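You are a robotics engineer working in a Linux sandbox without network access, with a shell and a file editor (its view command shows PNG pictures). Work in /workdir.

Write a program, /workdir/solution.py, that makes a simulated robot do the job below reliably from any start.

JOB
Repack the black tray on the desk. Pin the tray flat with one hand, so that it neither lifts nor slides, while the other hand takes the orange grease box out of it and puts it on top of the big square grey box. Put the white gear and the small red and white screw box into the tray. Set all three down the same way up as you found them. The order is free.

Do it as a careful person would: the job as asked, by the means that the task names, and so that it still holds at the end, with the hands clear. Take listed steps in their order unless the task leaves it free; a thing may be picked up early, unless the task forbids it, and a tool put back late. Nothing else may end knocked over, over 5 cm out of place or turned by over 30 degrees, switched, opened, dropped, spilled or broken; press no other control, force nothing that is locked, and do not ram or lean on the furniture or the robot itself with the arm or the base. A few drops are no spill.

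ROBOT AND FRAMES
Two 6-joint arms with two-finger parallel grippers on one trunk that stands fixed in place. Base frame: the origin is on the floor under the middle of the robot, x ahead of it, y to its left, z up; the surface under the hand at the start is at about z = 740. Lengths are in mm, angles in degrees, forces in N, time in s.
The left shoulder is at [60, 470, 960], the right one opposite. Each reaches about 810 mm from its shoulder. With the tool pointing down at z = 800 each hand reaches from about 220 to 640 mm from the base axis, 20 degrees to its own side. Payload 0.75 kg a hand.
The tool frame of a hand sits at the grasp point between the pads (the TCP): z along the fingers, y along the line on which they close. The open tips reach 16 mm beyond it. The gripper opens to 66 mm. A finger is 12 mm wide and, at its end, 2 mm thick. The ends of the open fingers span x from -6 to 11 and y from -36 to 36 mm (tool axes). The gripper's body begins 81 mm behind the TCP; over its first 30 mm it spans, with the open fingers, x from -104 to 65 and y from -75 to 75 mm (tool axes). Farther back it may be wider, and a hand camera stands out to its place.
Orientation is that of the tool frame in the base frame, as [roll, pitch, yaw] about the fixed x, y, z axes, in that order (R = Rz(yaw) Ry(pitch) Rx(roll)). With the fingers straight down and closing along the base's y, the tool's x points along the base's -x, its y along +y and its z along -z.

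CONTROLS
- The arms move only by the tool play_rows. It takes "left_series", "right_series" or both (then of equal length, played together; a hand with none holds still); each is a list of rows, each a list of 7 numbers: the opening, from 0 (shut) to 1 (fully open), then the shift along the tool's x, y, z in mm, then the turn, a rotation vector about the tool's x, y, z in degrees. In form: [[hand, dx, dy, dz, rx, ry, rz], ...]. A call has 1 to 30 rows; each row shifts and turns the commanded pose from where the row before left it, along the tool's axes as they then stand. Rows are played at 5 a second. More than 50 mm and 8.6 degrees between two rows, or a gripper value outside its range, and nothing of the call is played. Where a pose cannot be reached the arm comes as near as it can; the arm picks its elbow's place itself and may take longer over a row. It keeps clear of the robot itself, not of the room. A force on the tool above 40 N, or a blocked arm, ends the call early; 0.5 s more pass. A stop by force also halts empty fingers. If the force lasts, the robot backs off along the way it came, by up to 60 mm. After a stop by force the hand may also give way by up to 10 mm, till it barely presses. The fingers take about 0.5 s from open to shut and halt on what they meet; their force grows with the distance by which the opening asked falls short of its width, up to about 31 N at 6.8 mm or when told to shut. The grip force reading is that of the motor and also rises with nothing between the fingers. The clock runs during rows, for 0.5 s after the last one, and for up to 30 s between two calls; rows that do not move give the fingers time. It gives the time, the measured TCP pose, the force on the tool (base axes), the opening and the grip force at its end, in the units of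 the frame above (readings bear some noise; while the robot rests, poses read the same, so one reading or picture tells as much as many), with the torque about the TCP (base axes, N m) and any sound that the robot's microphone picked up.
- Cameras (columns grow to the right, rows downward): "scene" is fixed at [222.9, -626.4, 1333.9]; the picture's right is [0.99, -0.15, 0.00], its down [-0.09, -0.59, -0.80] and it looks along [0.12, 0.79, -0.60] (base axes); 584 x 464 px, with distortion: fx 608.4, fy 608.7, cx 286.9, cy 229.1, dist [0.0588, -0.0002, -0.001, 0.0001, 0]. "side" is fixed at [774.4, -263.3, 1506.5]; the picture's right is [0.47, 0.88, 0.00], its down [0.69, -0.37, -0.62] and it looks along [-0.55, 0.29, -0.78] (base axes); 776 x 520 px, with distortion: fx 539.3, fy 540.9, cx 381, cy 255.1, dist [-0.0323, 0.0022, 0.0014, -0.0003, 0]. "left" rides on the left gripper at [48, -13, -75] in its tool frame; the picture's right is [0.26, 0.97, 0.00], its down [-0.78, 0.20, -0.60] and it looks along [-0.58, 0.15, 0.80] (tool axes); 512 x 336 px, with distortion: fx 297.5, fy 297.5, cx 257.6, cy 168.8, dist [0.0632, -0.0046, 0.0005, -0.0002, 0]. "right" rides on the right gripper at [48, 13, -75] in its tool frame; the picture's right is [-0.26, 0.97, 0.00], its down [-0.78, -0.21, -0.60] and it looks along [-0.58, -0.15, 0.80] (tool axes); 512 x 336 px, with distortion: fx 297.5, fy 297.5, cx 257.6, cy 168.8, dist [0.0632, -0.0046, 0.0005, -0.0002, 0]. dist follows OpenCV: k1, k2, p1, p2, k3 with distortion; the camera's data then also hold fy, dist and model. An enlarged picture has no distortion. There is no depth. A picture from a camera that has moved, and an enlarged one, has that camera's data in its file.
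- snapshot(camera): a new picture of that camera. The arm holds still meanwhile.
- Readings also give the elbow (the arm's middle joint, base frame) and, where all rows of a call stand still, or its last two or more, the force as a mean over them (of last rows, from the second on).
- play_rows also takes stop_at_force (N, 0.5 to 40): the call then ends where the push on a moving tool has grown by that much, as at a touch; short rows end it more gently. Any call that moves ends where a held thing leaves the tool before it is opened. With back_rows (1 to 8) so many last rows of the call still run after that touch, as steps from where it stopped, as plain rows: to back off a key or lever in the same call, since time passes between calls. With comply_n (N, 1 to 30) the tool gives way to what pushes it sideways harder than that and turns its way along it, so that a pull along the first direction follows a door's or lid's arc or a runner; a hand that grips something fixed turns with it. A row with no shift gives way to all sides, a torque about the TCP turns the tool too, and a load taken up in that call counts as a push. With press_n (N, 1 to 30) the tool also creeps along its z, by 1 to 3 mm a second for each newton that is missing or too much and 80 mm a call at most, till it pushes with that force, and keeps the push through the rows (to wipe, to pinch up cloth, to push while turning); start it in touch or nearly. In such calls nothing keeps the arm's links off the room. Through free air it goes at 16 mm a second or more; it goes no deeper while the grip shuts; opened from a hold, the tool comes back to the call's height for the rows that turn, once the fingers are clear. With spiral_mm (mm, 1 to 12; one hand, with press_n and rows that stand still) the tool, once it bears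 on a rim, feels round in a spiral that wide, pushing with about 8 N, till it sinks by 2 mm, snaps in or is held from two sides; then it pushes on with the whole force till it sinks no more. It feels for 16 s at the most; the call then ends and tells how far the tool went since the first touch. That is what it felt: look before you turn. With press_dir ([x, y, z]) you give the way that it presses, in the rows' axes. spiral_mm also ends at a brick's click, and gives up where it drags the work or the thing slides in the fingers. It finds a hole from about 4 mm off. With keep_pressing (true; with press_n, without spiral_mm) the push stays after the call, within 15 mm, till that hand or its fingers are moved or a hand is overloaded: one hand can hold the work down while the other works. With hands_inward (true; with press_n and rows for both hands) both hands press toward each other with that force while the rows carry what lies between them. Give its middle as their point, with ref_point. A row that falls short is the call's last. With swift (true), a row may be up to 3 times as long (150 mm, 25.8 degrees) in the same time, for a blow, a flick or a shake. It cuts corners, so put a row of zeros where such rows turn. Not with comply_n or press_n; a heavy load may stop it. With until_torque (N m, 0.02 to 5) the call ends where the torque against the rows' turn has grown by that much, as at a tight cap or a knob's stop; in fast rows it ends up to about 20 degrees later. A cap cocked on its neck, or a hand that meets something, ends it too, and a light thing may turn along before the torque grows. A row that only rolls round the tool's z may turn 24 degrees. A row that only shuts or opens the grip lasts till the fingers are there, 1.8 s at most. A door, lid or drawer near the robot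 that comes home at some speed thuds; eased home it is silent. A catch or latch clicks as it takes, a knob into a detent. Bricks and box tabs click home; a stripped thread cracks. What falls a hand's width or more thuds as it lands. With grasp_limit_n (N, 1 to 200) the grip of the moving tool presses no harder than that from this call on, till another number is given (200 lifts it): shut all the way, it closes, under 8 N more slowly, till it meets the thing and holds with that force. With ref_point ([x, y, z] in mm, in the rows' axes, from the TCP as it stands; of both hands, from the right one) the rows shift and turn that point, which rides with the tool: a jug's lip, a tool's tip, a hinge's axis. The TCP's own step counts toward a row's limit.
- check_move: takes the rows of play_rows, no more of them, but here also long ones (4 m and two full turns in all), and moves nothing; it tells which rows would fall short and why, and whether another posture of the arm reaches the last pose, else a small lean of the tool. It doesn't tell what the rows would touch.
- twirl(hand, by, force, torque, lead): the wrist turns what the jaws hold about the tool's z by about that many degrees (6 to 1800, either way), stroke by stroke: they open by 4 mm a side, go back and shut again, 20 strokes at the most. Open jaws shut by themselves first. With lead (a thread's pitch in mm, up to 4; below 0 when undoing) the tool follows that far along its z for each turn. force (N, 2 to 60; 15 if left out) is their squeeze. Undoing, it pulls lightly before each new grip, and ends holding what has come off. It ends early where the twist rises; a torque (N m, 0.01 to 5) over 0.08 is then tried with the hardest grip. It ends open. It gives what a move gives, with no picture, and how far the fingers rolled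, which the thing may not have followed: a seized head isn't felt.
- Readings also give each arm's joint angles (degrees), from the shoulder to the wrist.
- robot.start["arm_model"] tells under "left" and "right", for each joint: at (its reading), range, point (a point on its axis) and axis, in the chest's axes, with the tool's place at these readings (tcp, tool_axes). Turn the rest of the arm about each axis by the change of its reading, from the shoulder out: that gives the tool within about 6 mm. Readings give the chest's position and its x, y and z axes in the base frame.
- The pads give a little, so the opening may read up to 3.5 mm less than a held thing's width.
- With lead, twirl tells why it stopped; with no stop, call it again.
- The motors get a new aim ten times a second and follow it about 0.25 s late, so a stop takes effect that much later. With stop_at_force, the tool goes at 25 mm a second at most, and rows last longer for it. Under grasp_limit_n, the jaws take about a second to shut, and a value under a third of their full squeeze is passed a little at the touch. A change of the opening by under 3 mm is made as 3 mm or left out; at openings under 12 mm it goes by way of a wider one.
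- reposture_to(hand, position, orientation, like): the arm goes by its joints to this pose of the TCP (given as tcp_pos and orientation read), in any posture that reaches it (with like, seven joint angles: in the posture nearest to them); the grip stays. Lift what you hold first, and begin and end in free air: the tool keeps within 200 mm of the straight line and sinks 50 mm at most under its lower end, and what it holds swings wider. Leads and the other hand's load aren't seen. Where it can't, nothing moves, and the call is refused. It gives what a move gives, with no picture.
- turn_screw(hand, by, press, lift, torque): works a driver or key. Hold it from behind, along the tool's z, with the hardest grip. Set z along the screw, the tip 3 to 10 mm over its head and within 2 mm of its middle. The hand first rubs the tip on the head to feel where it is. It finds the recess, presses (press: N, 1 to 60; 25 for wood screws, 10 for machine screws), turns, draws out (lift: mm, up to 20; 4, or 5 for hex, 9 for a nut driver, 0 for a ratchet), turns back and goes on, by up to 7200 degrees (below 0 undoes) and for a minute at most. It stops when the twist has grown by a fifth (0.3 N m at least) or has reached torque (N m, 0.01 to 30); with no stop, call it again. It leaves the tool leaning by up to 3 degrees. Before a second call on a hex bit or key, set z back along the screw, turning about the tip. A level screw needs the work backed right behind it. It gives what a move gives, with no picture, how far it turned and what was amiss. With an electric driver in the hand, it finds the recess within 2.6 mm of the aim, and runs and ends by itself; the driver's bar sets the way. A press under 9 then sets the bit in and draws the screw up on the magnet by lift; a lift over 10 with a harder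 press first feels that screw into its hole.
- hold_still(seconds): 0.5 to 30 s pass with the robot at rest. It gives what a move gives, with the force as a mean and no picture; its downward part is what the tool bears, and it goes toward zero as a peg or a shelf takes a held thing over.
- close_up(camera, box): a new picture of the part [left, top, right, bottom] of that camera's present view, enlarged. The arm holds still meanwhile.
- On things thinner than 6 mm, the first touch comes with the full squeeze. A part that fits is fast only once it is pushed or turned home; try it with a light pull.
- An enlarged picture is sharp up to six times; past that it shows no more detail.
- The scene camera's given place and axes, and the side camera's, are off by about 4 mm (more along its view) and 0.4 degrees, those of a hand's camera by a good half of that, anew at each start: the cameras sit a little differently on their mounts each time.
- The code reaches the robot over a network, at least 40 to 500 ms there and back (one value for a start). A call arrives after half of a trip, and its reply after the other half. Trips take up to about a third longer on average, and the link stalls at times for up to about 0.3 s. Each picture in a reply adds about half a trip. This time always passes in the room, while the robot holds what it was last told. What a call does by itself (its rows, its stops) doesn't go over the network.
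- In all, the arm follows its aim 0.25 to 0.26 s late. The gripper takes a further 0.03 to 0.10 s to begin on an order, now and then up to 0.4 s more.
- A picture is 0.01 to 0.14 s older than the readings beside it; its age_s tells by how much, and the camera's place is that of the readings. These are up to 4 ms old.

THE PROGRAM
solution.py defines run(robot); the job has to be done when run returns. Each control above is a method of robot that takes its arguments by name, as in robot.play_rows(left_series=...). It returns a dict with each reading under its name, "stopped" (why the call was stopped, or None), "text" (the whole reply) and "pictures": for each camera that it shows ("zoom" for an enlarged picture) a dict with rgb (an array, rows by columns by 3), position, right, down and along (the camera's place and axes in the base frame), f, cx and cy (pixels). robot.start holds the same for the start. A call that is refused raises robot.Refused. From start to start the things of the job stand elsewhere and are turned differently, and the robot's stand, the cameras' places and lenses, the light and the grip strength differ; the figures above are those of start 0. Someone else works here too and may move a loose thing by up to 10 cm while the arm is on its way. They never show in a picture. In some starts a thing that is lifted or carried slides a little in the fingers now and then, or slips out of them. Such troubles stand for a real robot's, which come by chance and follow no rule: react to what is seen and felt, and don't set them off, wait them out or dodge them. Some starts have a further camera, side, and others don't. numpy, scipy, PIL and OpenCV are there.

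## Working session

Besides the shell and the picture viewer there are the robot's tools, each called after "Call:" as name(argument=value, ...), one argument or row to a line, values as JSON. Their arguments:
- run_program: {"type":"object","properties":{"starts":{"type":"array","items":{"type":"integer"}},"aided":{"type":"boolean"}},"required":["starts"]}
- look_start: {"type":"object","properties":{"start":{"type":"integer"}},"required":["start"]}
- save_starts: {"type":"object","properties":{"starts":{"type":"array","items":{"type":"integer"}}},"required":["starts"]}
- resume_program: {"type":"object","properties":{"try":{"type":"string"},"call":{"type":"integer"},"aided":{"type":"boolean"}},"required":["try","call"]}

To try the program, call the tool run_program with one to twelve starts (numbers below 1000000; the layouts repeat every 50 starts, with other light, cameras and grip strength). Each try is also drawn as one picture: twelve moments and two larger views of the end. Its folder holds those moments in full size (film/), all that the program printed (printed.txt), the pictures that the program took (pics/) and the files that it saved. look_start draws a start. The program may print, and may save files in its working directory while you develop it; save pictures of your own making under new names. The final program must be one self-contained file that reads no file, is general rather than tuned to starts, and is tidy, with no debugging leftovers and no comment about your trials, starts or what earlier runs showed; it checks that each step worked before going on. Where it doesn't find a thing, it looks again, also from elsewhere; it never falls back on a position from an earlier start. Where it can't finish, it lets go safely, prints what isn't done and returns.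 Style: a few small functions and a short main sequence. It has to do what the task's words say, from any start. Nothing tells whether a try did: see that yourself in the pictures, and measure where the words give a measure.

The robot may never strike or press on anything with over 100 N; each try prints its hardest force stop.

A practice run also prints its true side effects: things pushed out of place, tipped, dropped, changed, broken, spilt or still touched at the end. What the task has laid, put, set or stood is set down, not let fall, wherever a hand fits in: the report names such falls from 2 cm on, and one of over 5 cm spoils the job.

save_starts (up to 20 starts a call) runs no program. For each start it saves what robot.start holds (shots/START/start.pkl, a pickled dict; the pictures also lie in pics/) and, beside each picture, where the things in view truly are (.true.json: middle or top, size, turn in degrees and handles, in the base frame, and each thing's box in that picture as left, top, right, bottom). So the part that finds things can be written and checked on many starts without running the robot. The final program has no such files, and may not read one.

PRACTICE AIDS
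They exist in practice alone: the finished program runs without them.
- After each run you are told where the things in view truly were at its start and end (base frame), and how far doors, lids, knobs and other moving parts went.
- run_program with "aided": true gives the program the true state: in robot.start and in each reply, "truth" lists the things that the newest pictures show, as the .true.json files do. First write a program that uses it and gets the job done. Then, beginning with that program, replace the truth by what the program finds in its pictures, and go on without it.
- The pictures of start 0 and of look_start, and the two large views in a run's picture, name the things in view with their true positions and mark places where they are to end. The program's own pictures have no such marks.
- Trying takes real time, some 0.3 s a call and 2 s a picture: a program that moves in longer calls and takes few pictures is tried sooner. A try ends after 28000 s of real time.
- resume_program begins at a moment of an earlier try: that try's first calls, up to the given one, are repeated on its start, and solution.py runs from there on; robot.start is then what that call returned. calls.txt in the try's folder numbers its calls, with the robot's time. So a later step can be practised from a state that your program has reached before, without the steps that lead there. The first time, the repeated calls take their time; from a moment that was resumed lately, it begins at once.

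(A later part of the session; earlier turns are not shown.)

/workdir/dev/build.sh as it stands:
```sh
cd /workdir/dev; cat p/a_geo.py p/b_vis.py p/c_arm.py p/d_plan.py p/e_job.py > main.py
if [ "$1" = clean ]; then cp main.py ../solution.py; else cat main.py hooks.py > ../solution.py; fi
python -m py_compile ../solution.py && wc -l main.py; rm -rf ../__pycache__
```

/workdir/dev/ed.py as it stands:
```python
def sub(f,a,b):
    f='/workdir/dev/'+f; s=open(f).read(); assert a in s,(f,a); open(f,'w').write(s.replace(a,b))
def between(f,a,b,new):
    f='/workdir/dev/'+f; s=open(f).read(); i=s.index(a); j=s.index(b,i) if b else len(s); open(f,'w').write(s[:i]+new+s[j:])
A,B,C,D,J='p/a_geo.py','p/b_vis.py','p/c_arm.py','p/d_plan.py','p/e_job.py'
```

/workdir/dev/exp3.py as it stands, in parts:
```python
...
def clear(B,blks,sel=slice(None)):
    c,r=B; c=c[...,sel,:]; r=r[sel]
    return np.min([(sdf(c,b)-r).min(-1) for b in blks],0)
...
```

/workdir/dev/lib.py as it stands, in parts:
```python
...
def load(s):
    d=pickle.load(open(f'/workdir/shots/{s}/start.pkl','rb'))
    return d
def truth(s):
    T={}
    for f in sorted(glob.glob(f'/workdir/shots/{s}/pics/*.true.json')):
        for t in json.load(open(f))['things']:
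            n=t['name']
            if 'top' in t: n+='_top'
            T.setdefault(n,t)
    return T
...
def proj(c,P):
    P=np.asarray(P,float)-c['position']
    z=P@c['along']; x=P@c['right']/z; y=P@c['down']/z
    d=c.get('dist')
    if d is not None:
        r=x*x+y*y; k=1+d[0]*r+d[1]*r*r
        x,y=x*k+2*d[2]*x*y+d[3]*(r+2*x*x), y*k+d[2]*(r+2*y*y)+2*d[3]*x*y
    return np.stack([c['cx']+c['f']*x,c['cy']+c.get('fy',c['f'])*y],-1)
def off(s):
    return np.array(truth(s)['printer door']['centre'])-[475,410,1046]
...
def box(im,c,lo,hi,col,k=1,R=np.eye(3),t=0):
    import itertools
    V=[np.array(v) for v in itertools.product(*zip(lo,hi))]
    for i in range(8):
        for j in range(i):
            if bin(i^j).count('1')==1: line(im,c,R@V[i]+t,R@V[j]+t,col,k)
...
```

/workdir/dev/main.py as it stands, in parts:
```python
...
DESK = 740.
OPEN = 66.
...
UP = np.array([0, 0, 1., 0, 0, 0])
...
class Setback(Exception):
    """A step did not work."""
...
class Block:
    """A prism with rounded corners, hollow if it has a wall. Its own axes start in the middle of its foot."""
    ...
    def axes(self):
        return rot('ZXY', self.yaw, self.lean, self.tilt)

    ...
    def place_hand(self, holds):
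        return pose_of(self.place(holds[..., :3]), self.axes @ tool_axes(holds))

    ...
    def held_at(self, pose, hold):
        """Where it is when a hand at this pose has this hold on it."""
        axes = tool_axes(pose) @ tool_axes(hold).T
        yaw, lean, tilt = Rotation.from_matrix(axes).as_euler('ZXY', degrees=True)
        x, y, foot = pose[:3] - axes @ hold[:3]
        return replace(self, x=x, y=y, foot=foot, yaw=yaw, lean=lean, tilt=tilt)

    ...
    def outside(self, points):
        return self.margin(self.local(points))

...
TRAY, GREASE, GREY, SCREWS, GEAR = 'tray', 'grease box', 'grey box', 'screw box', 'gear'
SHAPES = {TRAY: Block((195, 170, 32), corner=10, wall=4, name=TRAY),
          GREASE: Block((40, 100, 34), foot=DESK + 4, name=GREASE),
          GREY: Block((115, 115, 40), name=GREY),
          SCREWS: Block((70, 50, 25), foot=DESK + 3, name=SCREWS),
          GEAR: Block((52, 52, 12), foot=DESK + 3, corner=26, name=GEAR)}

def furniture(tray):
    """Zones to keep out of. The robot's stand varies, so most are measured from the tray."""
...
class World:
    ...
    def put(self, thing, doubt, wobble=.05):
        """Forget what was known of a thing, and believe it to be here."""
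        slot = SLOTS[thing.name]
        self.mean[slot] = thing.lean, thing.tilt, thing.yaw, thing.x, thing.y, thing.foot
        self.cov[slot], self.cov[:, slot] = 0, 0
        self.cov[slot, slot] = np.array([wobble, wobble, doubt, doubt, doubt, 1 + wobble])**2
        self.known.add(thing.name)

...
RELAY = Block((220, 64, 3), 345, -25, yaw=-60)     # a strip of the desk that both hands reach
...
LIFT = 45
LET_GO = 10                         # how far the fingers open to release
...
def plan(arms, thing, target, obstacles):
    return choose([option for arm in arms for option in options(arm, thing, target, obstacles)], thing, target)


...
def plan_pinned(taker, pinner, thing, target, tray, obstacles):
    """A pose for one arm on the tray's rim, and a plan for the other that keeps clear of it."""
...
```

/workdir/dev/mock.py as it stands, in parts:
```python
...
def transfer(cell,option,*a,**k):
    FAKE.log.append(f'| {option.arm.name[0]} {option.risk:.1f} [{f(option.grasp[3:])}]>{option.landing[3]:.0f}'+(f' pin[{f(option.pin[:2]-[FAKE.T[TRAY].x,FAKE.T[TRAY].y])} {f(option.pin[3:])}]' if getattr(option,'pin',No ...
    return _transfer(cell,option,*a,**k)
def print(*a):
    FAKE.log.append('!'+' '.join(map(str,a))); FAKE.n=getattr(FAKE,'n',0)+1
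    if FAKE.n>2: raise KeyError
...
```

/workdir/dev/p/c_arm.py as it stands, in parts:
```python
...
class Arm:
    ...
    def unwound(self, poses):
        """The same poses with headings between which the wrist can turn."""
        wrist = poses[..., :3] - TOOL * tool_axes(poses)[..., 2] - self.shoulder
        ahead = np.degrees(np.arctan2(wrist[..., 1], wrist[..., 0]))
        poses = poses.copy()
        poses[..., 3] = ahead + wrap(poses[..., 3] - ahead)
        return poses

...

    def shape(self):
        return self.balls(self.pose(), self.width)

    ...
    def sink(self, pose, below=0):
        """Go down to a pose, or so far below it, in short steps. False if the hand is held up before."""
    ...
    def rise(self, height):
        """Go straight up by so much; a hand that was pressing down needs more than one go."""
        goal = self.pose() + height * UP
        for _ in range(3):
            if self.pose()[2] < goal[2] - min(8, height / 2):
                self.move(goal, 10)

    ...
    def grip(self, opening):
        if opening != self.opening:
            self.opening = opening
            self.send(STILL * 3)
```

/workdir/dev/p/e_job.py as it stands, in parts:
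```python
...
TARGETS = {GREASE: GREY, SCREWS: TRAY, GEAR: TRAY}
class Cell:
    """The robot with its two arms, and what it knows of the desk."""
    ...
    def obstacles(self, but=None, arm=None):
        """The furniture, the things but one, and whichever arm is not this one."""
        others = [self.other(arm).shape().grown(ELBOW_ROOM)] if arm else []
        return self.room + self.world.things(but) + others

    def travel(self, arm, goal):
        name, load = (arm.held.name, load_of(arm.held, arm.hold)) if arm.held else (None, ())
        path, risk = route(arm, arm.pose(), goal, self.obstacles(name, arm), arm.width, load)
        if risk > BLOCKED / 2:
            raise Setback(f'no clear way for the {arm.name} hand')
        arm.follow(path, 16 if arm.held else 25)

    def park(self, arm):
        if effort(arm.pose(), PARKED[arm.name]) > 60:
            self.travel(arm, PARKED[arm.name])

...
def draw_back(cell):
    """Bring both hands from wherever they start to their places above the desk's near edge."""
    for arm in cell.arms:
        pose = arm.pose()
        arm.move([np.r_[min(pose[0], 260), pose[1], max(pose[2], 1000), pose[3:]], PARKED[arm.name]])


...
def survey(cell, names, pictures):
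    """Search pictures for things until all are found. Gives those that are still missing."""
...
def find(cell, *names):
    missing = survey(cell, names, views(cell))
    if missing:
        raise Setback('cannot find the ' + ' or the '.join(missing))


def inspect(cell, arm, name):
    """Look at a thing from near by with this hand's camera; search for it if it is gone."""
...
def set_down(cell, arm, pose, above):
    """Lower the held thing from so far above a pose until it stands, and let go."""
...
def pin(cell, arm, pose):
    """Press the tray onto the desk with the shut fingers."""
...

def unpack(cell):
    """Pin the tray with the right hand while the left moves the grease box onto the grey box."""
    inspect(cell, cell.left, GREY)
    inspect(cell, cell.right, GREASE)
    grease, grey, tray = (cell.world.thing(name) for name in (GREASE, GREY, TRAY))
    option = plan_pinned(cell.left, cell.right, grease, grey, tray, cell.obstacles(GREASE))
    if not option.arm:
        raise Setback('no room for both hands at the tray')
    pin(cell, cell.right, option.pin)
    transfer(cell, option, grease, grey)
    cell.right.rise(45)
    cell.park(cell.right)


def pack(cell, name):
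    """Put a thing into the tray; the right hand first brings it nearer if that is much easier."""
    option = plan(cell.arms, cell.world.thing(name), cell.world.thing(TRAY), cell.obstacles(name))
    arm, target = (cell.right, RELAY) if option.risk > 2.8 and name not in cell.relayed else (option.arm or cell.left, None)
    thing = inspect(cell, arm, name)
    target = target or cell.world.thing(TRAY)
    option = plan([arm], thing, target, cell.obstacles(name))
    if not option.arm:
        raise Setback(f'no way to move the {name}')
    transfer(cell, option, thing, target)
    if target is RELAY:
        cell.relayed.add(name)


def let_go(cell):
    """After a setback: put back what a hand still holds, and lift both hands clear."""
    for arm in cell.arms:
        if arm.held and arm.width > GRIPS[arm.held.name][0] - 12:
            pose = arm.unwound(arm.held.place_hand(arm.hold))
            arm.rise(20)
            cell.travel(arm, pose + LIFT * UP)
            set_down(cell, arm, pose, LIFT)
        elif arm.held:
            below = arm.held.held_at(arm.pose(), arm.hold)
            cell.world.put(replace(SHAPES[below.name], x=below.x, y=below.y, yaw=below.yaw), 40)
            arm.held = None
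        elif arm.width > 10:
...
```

```bash
cd /workdir/dev; export OMP_NUM_THREADS=1 OPENBLAS_NUM_THREADS=1; cat > e1.py <<'EOF'
from ed import *
between(J,'def unpack(cell):',None,
'''def unpack(cell):
    """Pin the tray with the right hand while the left moves the grease box onto the grey box."""
    left, right, world = cell.left, cell.right, cell.world
    inspect(cell, left, GREY)
    inspect(cell, right, min(GREASE, TRAY, key=lambda name: np.linalg.norm(world.thing(name).origin - right.shoulder)))
    grease, grey, tray = map(world.thing, (GREASE, GREY, TRAY))
    option = plan_pinned(left, right, grease, grey, tray, cell.obstacles(GREASE))
    if not option.arm:
        raise Setback('no room for both hands at the tray')
    pin(cell, right, option.pin)
    transfer(cell, option, grease, grey)
    right.rise(LIFT)


def pack(cell, name):
    """Put a thing into the tray; the right hand first brings it nearer if that is much easier."""
    option = plan(cell.arms, cell.world.thing(name), cell.world.thing(TRAY), cell.obstacles(name))
    arm, target = (cell.right, RELAY) if option.risk > 2.8 and name not in cell.relayed else (option.arm or cell.left, None)
    thing = inspect(cell, arm, name)
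    target = target or cell.world.thing(TRAY)
    option = plan([arm], thing, target, cell.obstacles(name))
    if not option.arm:
        raise Setback(f'no way to move the {name}')
    transfer(cell, option, thing, target)
    if target is RELAY:
        cell.relayed.add(name)


def deliver(cell, name):
    find(cell, *{TRAY, TARGETS[name], name} - cell.world.known)
    if name == GREASE:
        unpack(cell)
    else:
        pack(cell, name)


def put_back(cell, arm):
    pose = arm.unwound(arm.held.place_hand(arm.hold))
    arm.rise(20)
    cell.travel(arm, pose + LIFT * UP)
    set_down(cell, arm, pose, LIFT)


def let_go(cell):
    """After a setback: set down what a hand still holds, and lift both hands clear."""
    for arm in cell.arms:
        if arm.holds() and not attempt(put_back, cell, arm) and arm.holds():
            arm.sink(arm.pose() * (1 - UP) + DESK * UP)
        if arm.held:
            below = arm.held.held_at(arm.pose(), arm.hold)
            cell.world.put(replace(SHAPES[below.name], x=below.x, y=below.y, yaw=below.yaw), 40)
            arm.held = None
        if arm.width > 10:
            arm.grip(max(arm.opening, min(arm.width + LET_GO, OPEN)))
        arm.rise(np.clip(860 - arm.pose()[2], 0, 70))


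def in_place(world, name):
    thing, target = world.thing(name), world.thing(TARGETS[name])
    return ({name, target.name} <= world.known and thing.axes[2, 2] > .99
            and abs(thing.foot - target.seat) < 6 and target.outside(thing.origin) < -20)


def undone(cell):
    return [name for name in TARGETS if not in_place(cell.world, name)]


def get_ready(cell):
    missing = survey(cell, SHAPES, map(cell.view, cell.fixed))
    draw_back(cell)
    find(cell, *missing)


def finish(cell):
    """Take the hands away, and see where everything stands."""
    for arm in cell.arms:
        cell.park(arm)
    find(cell, *SHAPES)


def attempt(step, cell, *arguments):
    """Carry out a step, and tell whether it worked."""
    try:
        step(cell, *arguments)
    except (Setback, cell.robot.Refused) as setback:
        print(setback)
        return False
    return True


def run(robot):
    cell, setbacks = Cell(robot), dict.fromkeys(TARGETS, 0)
    attempt(get_ready, cell)
    for _ in range(12):
        if not undone(cell):
            break
        name = min(undone(cell), key=lambda name: setbacks[name] // 3)
        if not attempt(deliver, cell, name):
            setbacks[name] += 1
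            attempt(let_go, cell)
        if not undone(cell):
            attempt(finish, cell)
    for arm in cell.arms:
        attempt(Cell.park, cell, arm)
    for name in undone(cell):
        print(f'not done: the {name} has not been put with the {TARGETS[name]}')
''')
sub(C,'''    def shape(self):''','''    def holds(self):
        return bool(self.held) and self.width > min(self.held.size[:2]) - 12

    def shape(self):''')
sub(A,'''SHAPES = {TRAY: Block((195, 170, 32), corner=10, wall=4, name=TRAY),
          GREASE: Block((40, 100, 34), foot=DESK + 4, name=GREASE),
          GREY: Block((115, 115, 40), name=GREY),
          SCREWS: Block((70, 50, 25), foot=DESK + 3, name=SCREWS),
          GEAR: Block((52, 52, 12), foot=DESK + 3, corner=26, name=GEAR)}''','''SHAPES = {GREY: Block((115, 115, 40), name=GREY),
          SCREWS: Block((70, 50, 25), foot=DESK + 3, name=SCREWS),
          GREASE: Block((40, 100, 34), foot=DESK + 4, name=GREASE),
          GEAR: Block((52, 52, 12), foot=DESK + 3, corner=26, name=GEAR),
          TRAY: Block((195, 170, 32), corner=10, wall=4, name=TRAY)}''')
sub(J,"find(cell, *{TRAY, TARGETS[name], name} - cell.world.known)","find(cell, *(other for other in SHAPES if other in (name, TARGETS[name], TRAY) and other not in cell.world.known))")
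EOF
python e1.py; sh build.sh; timeout 560 python mock.py | cut -c1-330
```

```text
1086 main.py
 0 ok  | l 5.7 [-0 -5 28]>16 pin[-79 -26 159 -49 -41] | l 1.5 [-38 0 21]>15 | r 1.0 [94 0 0]>120 | l 2.0 [-30 0 28]>-60 NO scene grey box 0.00 NO scene grease box 0.33 | 182s 85c 24p cpu13 room2:-1(l#29@487 106 849 -5 -3 28)
 1 ok  | l 4.6 [-0 0 21]>-6 pin[-80 -96 19 49 41] | l 1.5 [-108 0 14]>15 | l 2.3 [-78 0 21]>-75 | 143s 67c 18p cpu6 
 2 ok  | l 3.8 [-0 0 7]>-33 pin[-85 -88 -0 23 46] | l 1.4 [66 0 -14]>-90 | l 1.9 [-60 -0 21]>-60 NO scene gear 0.33 | 149s 67c 19p cpu6 room2:-1(l#35@370 176 848 -49 -0 7)
 3 ok  | l 4.0 [-0 0 7]>-1 pin[-82 -85 10 23 46] | l 1.2 [-5 0 14]>30 | l 2.4 [-77 0 21]>-60 | 141s 66c 18p cpu6 
 4 ok  | l 3.9 [-0 0 7]>-56 pin[-83 -85 14 26 56] | l 1.4 [-87 0 0]>-90 | l 2.1 [-61 0 21]>-60 | 139s 66c 18p cpu6 room2:-9(l#39@373 262 1053 -0 0 -0)
 5 ok  | l 5.8 [0 -5 21]>22 pin[-79 -5 -70 60 0] | r 0.7 [36 0 0]>120 | l 1.3 [-60 0 21]>15 | r 1.1 [101 0 0]>120 | l 2.0 [-30 0 28]>-60 | 239s 108c 28p cpu13 room2:-7(l#29@467 114 846 -13 -3 21) room3:0(l#29@393 156 1006 -28 3 9)
 6 ok  | l 4.2 [0 0 14]>-39 pin[-84 -92 -1 49 41] | l 2.4 [-4 0 -14]>-90 | l 2.6 [-50 0 35]>-45 NO scene screw box 0.00 | 156s 69c 19p cpu7 room2:-0(l#39@348 202 961 -0 1 -1)
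 7 ok  | l 4.2 [-0 0 7]>-42 pin[-82 -92 -102 42 -31] | l 1.4 [-72 0 21]>30 | r 1.3 [65 0 -14]>-90 | l 1.6 [-60 0 7]>-75 | 201s 89c 23p cpu7 
 8 ok  | l 5.2 [-0 0 7]>-31 pin[-77 12 130 -60 0] | l 1.5 [-112 0 21]>30 | l 2.6 [-139 0 21]>-60 | 147s 67c 18p cpu19 room2:-8(l#35@403 168 855 -28 -0 7)
 9 ok  | l 5.3 [0 -5 21]>10 pin[-83 -85 46 -26 56] NO right grey box 0.33 | r 0.6 [29 0 -7]>-60 | l 1.3 [-60 0 21]>15 | r 1.1 [54 -0 7]>90 | l 2.2 [-60 0 21]>-60 | 222s 106c 28p cpu7 
10 BAD | l 4.6 [-0 0 14]>75 pin[-79 -5 20 0 60] !no clear way for the left hand | l 4.6 [-0 0 14]>75 pin[-79 -5 20 0 60] !no clear way for the left hand | l 4.6 [-0 0 14]>75 pin[-79 -5 20 0 60] !no clear way for the left hand | 190s 91c 13p cpu52 
11 ok  | l 3.7 [-0 0 7]>-19 pin[-79 -67 4 26 56] | l 1.4 [-57 0 -7]>-90 | l 2.6 [-98 0 28]>-45 NO scene grey box 0.33 NO scene grease box 0.00 | 144s 67c 19p cpu6 
12 ok  | l 4.2 [0 0 14]>58 pin[-84 -92 56 -26 56] | l 1.4 [-102 0 21]>30 | r 1.2 [119 0 -7]>150 | l 1.7 [-60 0 14]>-75 | 191s 86c 23p cpu7 room3:-4(l#39@362 224 846 20 -0 14)
13 ok  | l 4.6 [-181 -15 -14]>-174 pin[-41 -82 -21 50 0] | l 1.7 [-105 0 14]>29 | l 2.1 [-69 0 21]>-61 | 147s 67c 18p cpu6 room2:2(l#24@547 183 778 -181 -15 -14) room3:2(l#39@328 233 991 -0 0 -0)
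14 ok  | l 4.4 [-0 0 7]>-49 pin[-82 -85 -102 42 -31] | l 1.3 [53 0 -14]>-90 | r 1.5 [146 0 14]>90 | l 1.6 [-60 0 7]>-90 NO scene screw box 0.11 NO scene gear 0.00 | 195s 88c 24p cpu8 
15 ok  | l 3.8 [0 0 14]>41 pin[-83 -85 46 -26 56] | l 1.9 [-48 0 7]>0 | l 2.5 [-78 0 28]>-45 NO scene gear 0.33 | 143s 66c 19p cpu10 room2:-9(l#39@342 211 1047 -0 0 -0) room3:-1(l#39@303 234 845 10 -0 14)
16 ok  | l 4.4 [-0 0 7]>-22 pin[-82 -92 10 23 46] | l 1.4 [-153 0 -7]>-90 | l 2.3 [-114 0 28]>-45 | 150s 68c 18p cpu7 
17 ok  | l 4.2 [0 0 14]>-0 pin[-83 -85 30 0 60] | r 0.8 [5 0 0]>-60 | l 1.2 [-60 0 21]>30 | l 1.8 [-55 0 21]>-60 | 177s 86c 23p cpu7 
18 ok  | l 4.9 [-0 0 28]>49 pin[63 -95 -82 42 -31] | l 1.5 [-24 0 28]>15 | r 1.3 [58 0 0]>90 | r 2.7 [90 0 28]>75 | 174s 84c 23p cpu6 room2:-5(l#39@367 160 959 -0 0 -1)
19 ok  | l 3.8 [-0 0 7]>-11 pin[-85 -88 -0 23 46] | l 1.5 [-8 0 -7]>-90 | r 1.2 [72 0 -14]>0 | l 1.6 [-30 0 14]>-75 | 185s 85c 23p cpu7 
20 ok  | l 4.1 [-0 0 7]>-30 pin[-82 -91 20 23 46] | l 1.2 [-37 0 -7]>-90 | l 2.2 [95 0 -21]>120 | 154s 69c 18p cpu6 
21 ok  | l 3.9 [-0 0 7]>62 pin[-82 -85 10 23 46] | l 1.1 [14 0 -14]>-90 | l 2.2 [100 0 -21]>90 NO scene screw box 0.00 NO scene gear 0.33 NO side screw box 0.00 NO side gear 0.11 NO left grey box 0.33 | 161s 70c 20p cpu7 room2:-0(l#39@361 252 983 -0 0 -0) room3:-7(l#29@361 252 983 -0 0 -0)
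22 ok  | l 4.6 [-0 0 7]>-38 pin[-78 -4 110 -50 0] | l 1.5 [-56 0 7]>30 | l 2.5 [-98 0 28]>-60 NO scene grey box 0.11 NO scene grease box 0.00 | 147s 68c 19p cpu21 room2:-12(l#29@423 177 859 9 -0 7)
23 ok  | l 3.9 [-0 0 7]>-37 pin[-82 -85 10 23 46] | l 1.3 [-7 0 -7]>-90 | r 1.1 [189 0 7]>210 | l 1.6 [-30 -0 14]>-75 NO scene screw box 0.11 | 188s 86c 24p cpu8 
24 ok  | l 4.0 [-0 0 7]>-73 pin[-83 -85 14 26 56] | l 1.2 [-2 0 -7]>-90 | l 2.2 [98 0 -21]>120 | 161s 70c 18p cpu8 room2:-0(l#35@458 210 817 -5 0 7) room5:-2(l#29@514 118 820 -68 0 7)
25 ok  | l 4.9 [-0 0 28]>44 pin[63 -95 -82 42 -31] | l 1.5 [-66 0 21]>15 | r 1.0 [55 0 7]>90 | r 2.6 [90 0 28]>75 | 175s 85c 23p cpu6 
26 ok  NO left grease box 0.33 | l 3.9 [-0 0 7]>-17 pin[-79 -26 20 0 60] | l 1.4 [81 0 -14]>-90 | r 1.3 [46 0 -14]>-0 | l 1.6 [-30 0 14]>-75 | 191s 86c 23p cpu10 room2:1(l#29@414 166 866 9 0 7)
27 ok  | l 5.7 [91 -20 7]>41 pin[-61 -72 1 50 0] | l 1.5 [-19 0 7]>16 | l 2.7 [-95 0 28]>-44 NO scene grey box 0.22 | 143s 67c 19p cpu6 
28 BAD !no room for both hands at the tray !no room for both hands at the tray !no room for both hands at the tray | 38s 13c 7p cpu49 
29 ok  | l 4.2 [-0 0 7]>92 pin[-83 -85 14 26 56] | l 1.1 [26 0 -14]>-90 | l 2.1 [104 0 -21]>90 NO scene grey box 0.11 NO scene grease box 0.00 | 155s 70c 19p cpu7 room2:-5(l#39@326 270 855 -4 0 7)
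30 ok  | l 3.8 [-3 -0 7]>-18 pin[-89 -83 -3 23 46] | l 1.8 [-203 -0 -7]>-138 | l 2.0 [-71 0 21]>-48 | 142s 67c 18p cpu7 
31 ok  | l 4.1 [-0 0 7]>-39 pin[-82 -85 10 23 46] | l 1.0 [5 0 -7]>-90 | l 2.0 [-51 0 28]>-60 | 139s 67c 18p cpu6 room2:-0(l#29@374 225 858 -32 -0 7)
32 ok  | l 5.6 [0 -10 21]>56 pin[-75 -90 22 42 31] | l 1.4 [-85 0 28]>15 | r 1.1 [60 0 -7]>0 | l 2.1 [60 0 -21]>120 NO scene grease box 0.11 | 193s 87c 24p cpu12 room3:2(l#29@390 159 997 -27 1 10)
33 ok  | l 2.3 [-91 0 7]>-118 pin[-48 -71 53 26 56] | l 1.6 [-121 0 0]>-91 | r 1.0 [69 0 0]>90 | l 2.3 [-30 0 28]>-31 NO scene grey box 0.22 NO scene grease box 0.11 | 178s 85c 24p cpu8 
34 ok  | l 4.9 [-0 0 28]>28 pin[63 -95 -82 42 -31] | l 1.8 [-73 0 21]>15 | r 2.4 [53 0 7]>90 | r 2.7 [90 -0 28]>75 | 177s 85c 23p cpu6 
35 ok  | l 3.7 [0 0 14]>42 pin[-83 -85 46 -26 56] | r 1.3 [178 0 0]>120 | l 1.2 [-60 0 21]>30 | l 2.4 [-58 0 28]>-60 | 184s 86c 23p cpu7 
36 ok  | l 4.5 [0 0 14]>16 pin[-80 -96 60 0 60] | l 1.4 [-11 0 21]>30 | l 2.3 [-61 0 28]>-60 | 141s 66c 18p cpu6 room2:-5(l#29@460 171 828 -7 0 14)
37 ok  | l 5.0 [0 -5 14]>-6 pin[-75 -97 22 42 31] | l 1.8 [5 0 28]>30 | r 1.3 [49 0 -7]>-90 | l 2.9 [90 0 -7]>105 | 199s 88c 23p cpu8 room7:-10(r#4@411 -195 957 0 -1 -0)
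38 ok  | l 4.6 [-0 0 7]>1 pin[-76 -92 70 0 60] | l 1.6 [-68 0 -7]>-90 | l 2.0 [-50 0 28]>-60 | 140s 68c 18p cpu7 
39 ok  | l 4.6 [-184 -15 -7]>-198 pin[-69 -73 26 0 50] | r 0.9 [35 0 -14]>-60 | l 1.3 [-60 0 14]>26 | r 1.5 [34 0 -21]>-30 | l 1.8 [60 0 -14]>116 | 230s 106c 28p cpu9 
40 ok  | l 4.2 [0 0 14]>68 pin[-84 -92 56 -26 56] | l 1.4 [-79 0 21]>30 | r 1.1 [74 0 -7]>90 | l 1.7 [-60 -0 14]>-75 | 185s 86c 23p cpu7 room3:3(l#38@364 217 830 52 0 14)
41 ok  | l 4.8 [0 0 14]>-68 pin[-79 -26 -21 49 41] | l 1.3 [-96 0 21]>30 | r 1.1 [54 0 -7]>90 | l 1.7 [-60 0 14]>-75 | 190s 87c 23p cpu8 
42 ok  | l 4.3 [-180 0 -7]>-180 pin[-76 -99 70 0 60] | l 1.4 [-97 0 14]>30 | r 1.3 [87 0 -14]>-60 | l 2.0 [-90 0 7]>-75 | 188s 87c 23p cpu8 
43 ok  | l 3.8 [0 0 14]>15 pin[-83 -85 30 0 60] | r 2.0 [113 0 14]>120 | l 1.2 [-60 0 21]>30 | l 1.6 [-53 0 21]>-60 | 181s 86c 23p cpu8 
44 ok  | l 3.8 [3 -0 7]>-18 pin[-80 -92 3 23 46] | l 1.2 [34 0 -14]>-87 | l 2.2 [-60 0 28]>-57 | 144s 67c 18p cpu7 
45 ok  | l 5.1 [-0 0 7]>-52 pin[-77 12 130 -60 0] | l 1.4 [32 0 -14]>-90 | l 2.1 [-57 0 21]>-60 NO scene grey box 0.22 | 145s 67c 19p cpu20 room2:-7(l#35@388 173 867 -37 -0 7)
46 ok  | l 3.7 [0 0 14]>34 pin[-84 -92 56 -26 56] | r 2.4 [97 8 14]>120 | l 1.2 [-60 -0 21]>30 | l 2.3 [-60 0 28]>-60 | 178s 86c 23p cpu8 
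47 ok  | l 6.1 [-89 20 7]>-121 pin[-66 -72 -19 50 0] | l 1.7 [-98 0 21]>16 | r 1.1 [75 0 7]>120 | r 3.4 [90 0 21]>76 | 174s 85c 23p cpu6 
48 ok  | l 4.3 [-0 0 7]>-92 pin[-82 -92 10 23 46] | l 1.3 [-57 0 21]>30 | l 2.0 [-70 0 28]>-60 | 147s 68c 18p cpu7 room2:-4(l#39@345 206 1024 -0 0 -0)
49 ok  | l 3.6 [-0 0 7]>-37 pin[-79 -67 4 26 56] | l 2.3 [-91 0 7]>30 | l 2.4 [-74 0 28]>-45 | 144s 67c 18p cpu7 room2:1(l#35@377 168 852 -47 -0 7)
```

```bash
cd /workdir/dev; cat lib.py | head -40; ls /workdir/shots | tr '\n' ' '; python - <<'EOF'
import cv2,glob,numpy as np
ims=[]
for n in (28,10,22,8):
    fs=sorted(glob.glob(f'/workdir/shots/{n}/pics/*.png')); 
    f=[x for x in fs if 'side' in x] or [x for x in fs if 'scene' in x]
    ims.append(cv2.resize(cv2.imread(f[0]),(776,520)))
cv2.imwrite('v.png',np.vstack([np.hstack(ims[:2]),np.hstack(ims[2:])]))
EOF
```

```text
import pickle, json, glob, os, numpy as np
def load(s):
    d=pickle.load(open(f'/workdir/shots/{s}/start.pkl','rb'))
    return d
def truth(s):
    T={}
    for f in sorted(glob.glob(f'/workdir/shots/{s}/pics/*.true.json')):
        for t in json.load(open(f))['things']:
            n=t['name']
            if 'top' in t: n+='_top'
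            T.setdefault(n,t)
    return T
import cv2
def proj(c,P):
    P=np.asarray(P,float)-c['position']
    z=P@c['along']; x=P@c['right']/z; y=P@c['down']/z
    d=c.get('dist')
    if d is not None:
        r=x*x+y*y; k=1+d[0]*r+d[1]*r*r
        x,y=x*k+2*d[2]*x*y+d[3]*(r+2*x*x), y*k+d[2]*(r+2*y*y)+2*d[3]*x*y
    return np.stack([c['cx']+c['f']*x,c['cy']+c.get('fy',c['f'])*y],-1)
def off(s):
    return np.array(truth(s)['printer door']['centre'])-[475,410,1046]
def line(im,c,a,b,col,k=1):
    P=np.linspace(a,b,12)
    if ((P-c['position'])@c['along']).min()<20: return
    u=(proj(c,P)+0.5)*k-0.5
    if np.abs(u).max()>5000: return
    cv2.polylines(im,[(u*16).astype(np.int32)],False,col,1,cv2.LINE_AA,4)
def box(im,c,lo,hi,col,k=1,R=np.eye(3),t=0):
    import itertools
    V=[np.array(v) for v in itertools.product(*zip(lo,hi))]
    for i in range(8):
        for j in range(i):
            if bin(i^j).count('1')==1: line(im,c,R@V[i]+t,R@V[j]+t,col,k)
def ray(c,u):
    K=np.array([[c['f'],0,c['cx']],[0,c.get('fy',c['f']),c['cy']],[0,0,1]])
    x,y=cv2.undistortPoints(np.array([[u]],float),K,np.array(c.get('dist',np.zeros(5)),float))[0,0]
    d=c['along']+x*c['right']+y*c['down']; return d/np.linalg.norm(d)
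def tri(obs,room=True):
0 1 10 11 12 13 14 15 16 17 18 19 2 20 21 22 23 24 25 26 27 28 29 3 30 31 32 33 34 35 36 37 38 39 4 40 41 42 43 44 45 46 47 48 49 5 50 51 52 53 54 55 56 57 58 59 6 7 8 9 
```

View /workdir/dev/v.png

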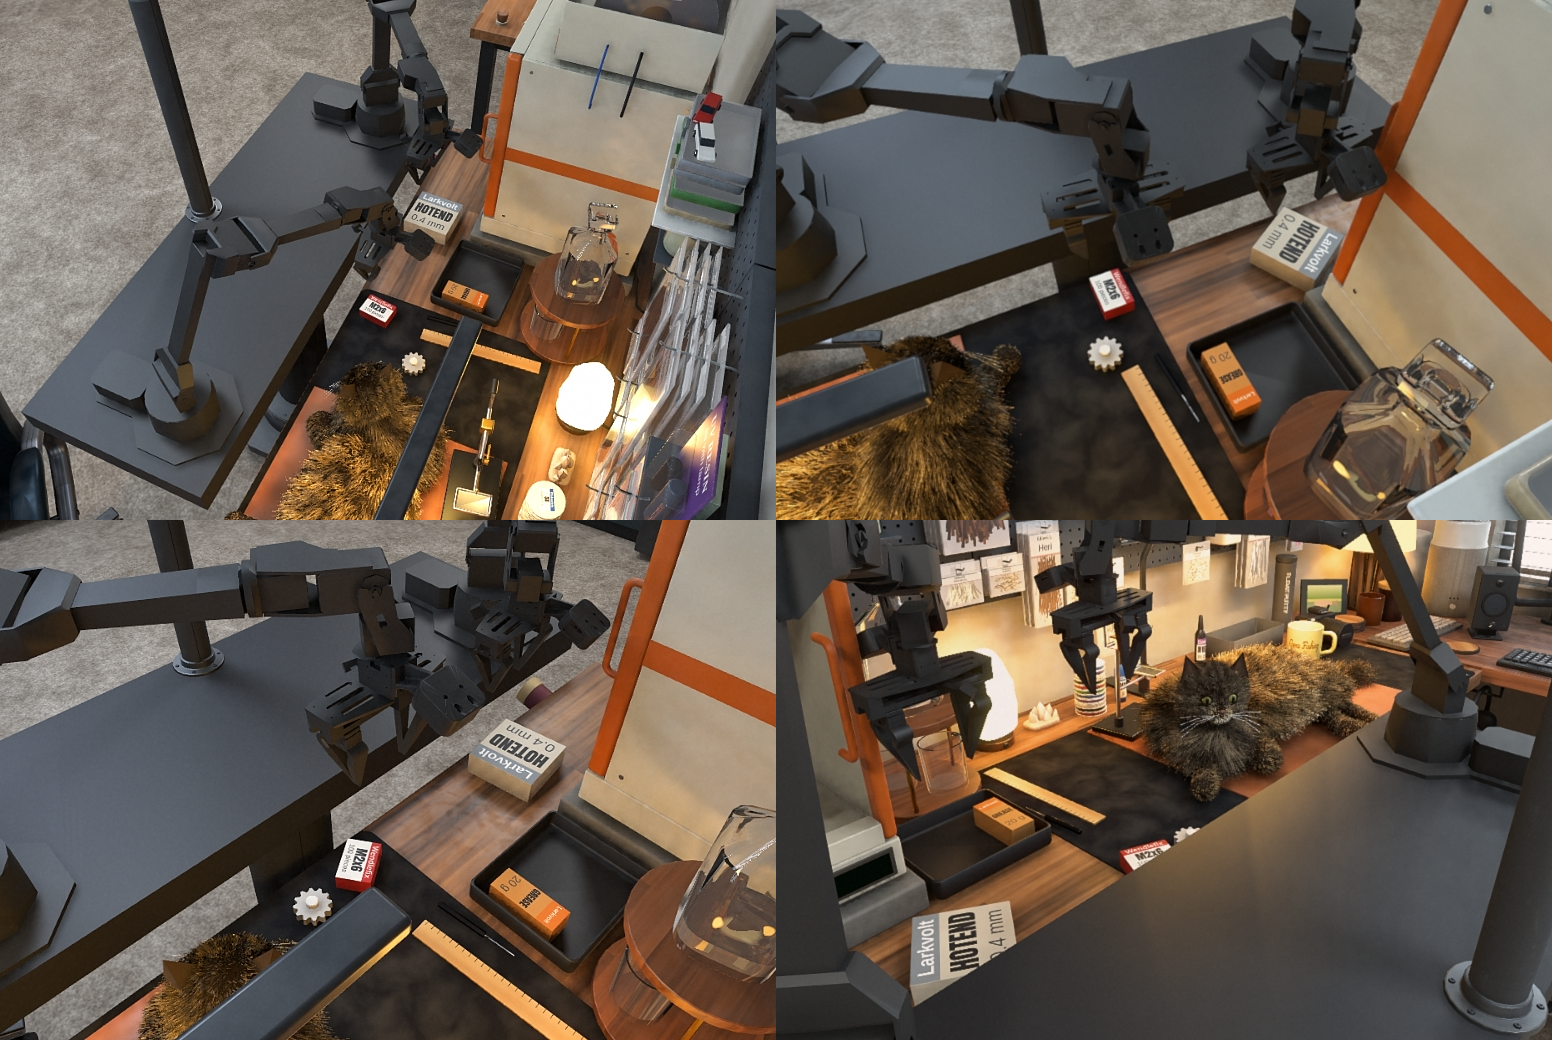

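```bash
cd /workdir/dev; python - <<'EOF'
import lib,numpy as np
for n in range(50):
    t=lib.truth(n); o=lib.off(n); c=np.array(t['tool tray']['centre']); g=t['hotend box']['centre']
    print(n,(c[:2]-[525+o[0],113+o[1]]).round(), c[:2], t['tool tray']['yaw'], end=' | ' if n%3<2 else '\n')
EOF
```

```text
0 [15.  4.] [540.  67.] -90.0 | 1 [15.  4.] [540. 117.] -90.0 | 2 [15.  4.] [490. 117.] -90.0
3 [15.  4.] [490. 117.] -90.0 | 4 [15.  4.] [540. 167.] -90.0 | 5 [15.  4.] [540.  67.] -90.0
6 [15.  4.] [490. 117.] -90.0 | 7 [15.  4.] [490. 117.] -90.0 | 8 [15.  4.] [490. 117.] -90.0
9 [15.  4.] [540.  67.] -90.0 | 10 [15.  4.] [490. 117.] -90.0 | 11 [15.  4.] [490. 117.] -90.0
12 [15.  4.] [540. 117.] -90.0 | 13 [15. 11.] [540. 124.] 89.0 | 14 [15.  4.] [490. 117.] -90.0
15 [15.  4.] [490. 117.] -90.0 | 16 [15.  4.] [490. 117.] -90.0 | 17 [15.  4.] [540. 117.] -90.0
18 [15.  4.] [540.  67.] -90.0 | 19 [15.  4.] [490. 117.] -90.0 | 20 [15.  4.] [490. 167.] -90.0
21 [15.  4.] [490. 167.] -90.0 | 22 [15.  4.] [490. 117.] -90.0 | 23 [15.  4.] [490. 117.] -90.0
24 [15.  4.] [490. 167.] -90.0 | 25 [15.  4.] [540.  67.] -90.0 | 26 [15.  4.] [490. 117.] -90.0
27 [-16.  -7.] [459. 106.] 1.0 | 28 [-8.  5.] [467. 118.] -93.0 | 29 [15.  4.] [490. 167.] -90.0
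30 [-3. 12.] [472. 125.] -93.0 | 31 [15.  4.] [490. 167.] -90.0 | 32 [15.  4.] [540.  67.] -90.0
33 [  0. -12.] [525. 101.] 179.0 | 34 [15.  4.] [540.  67.] -90.0 | 35 [15.  4.] [490. 117.] -90.0
36 [15.  4.] [540. 117.] -90.0 | 37 [15.  4.] [540. 117.] -90.0 | 38 [15.  4.] [490. 167.] -90.0
39 [0. 6.] [475. 119.] 86.0 | 40 [15.  4.] [540. 117.] -90.0 | 41 [15.  4.] [540. 117.] -90.0
42 [15.  4.] [490. 117.] -90.0 | 43 [15.  4.] [490. 117.] -90.0 | 44 [ 3. 12.] [478. 125.] -87.0
45 [15.  4.] [490. 117.] -90.0 | 46 [15.  4.] [490. 117.] -90.0 | 47 [-5.  2.] [520.  65.] 1.0
48 [15.  4.] [490. 117.] -90.0 | 49 [15.  4.] [490. 117.] -90.0 | 
```

```bash
cd /workdir/dev; cat > t_room.py <<'EOF'
import lib,cv2,numpy as np,sys
exec(open('main.py').read())
ims=[]
for n,cam in [(22,'side'),(8,'scene'),(10,'side'),(22,'left'),(8,'right'),(22,'scene')]:
    s=lib.load(n); c=s['pictures'][cam]; o=lib.off(n); im=cv2.resize(c['rgb'][:,:,::-1].copy(),None,fx=2,fy=2)
    for b in furniture(Block((1,1,1),525+o[0],113+o[1]))[2:7]:
        lib.box(im,c,b.origin-[b.size[0]/2,b.size[1]/2,0],b.origin+[b.size[0]/2,b.size[1]/2,b.size[2]],(0,255,0),2)
    u=lib.proj(c,[467+o[0],238+o[1],880])*2; x=int(np.clip(u[0]-260,0,im.shape[1]-520)); y=int(np.clip(u[1]-300,0,im.shape[0]-600))
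    ims.append(im[y:y+600,x:x+520])
cv2.imwrite('v.png',np.vstack([np.hstack(ims[:3]),np.hstack(ims[3:])]))
EOF
python t_room.py
```

```text
(no output)
```

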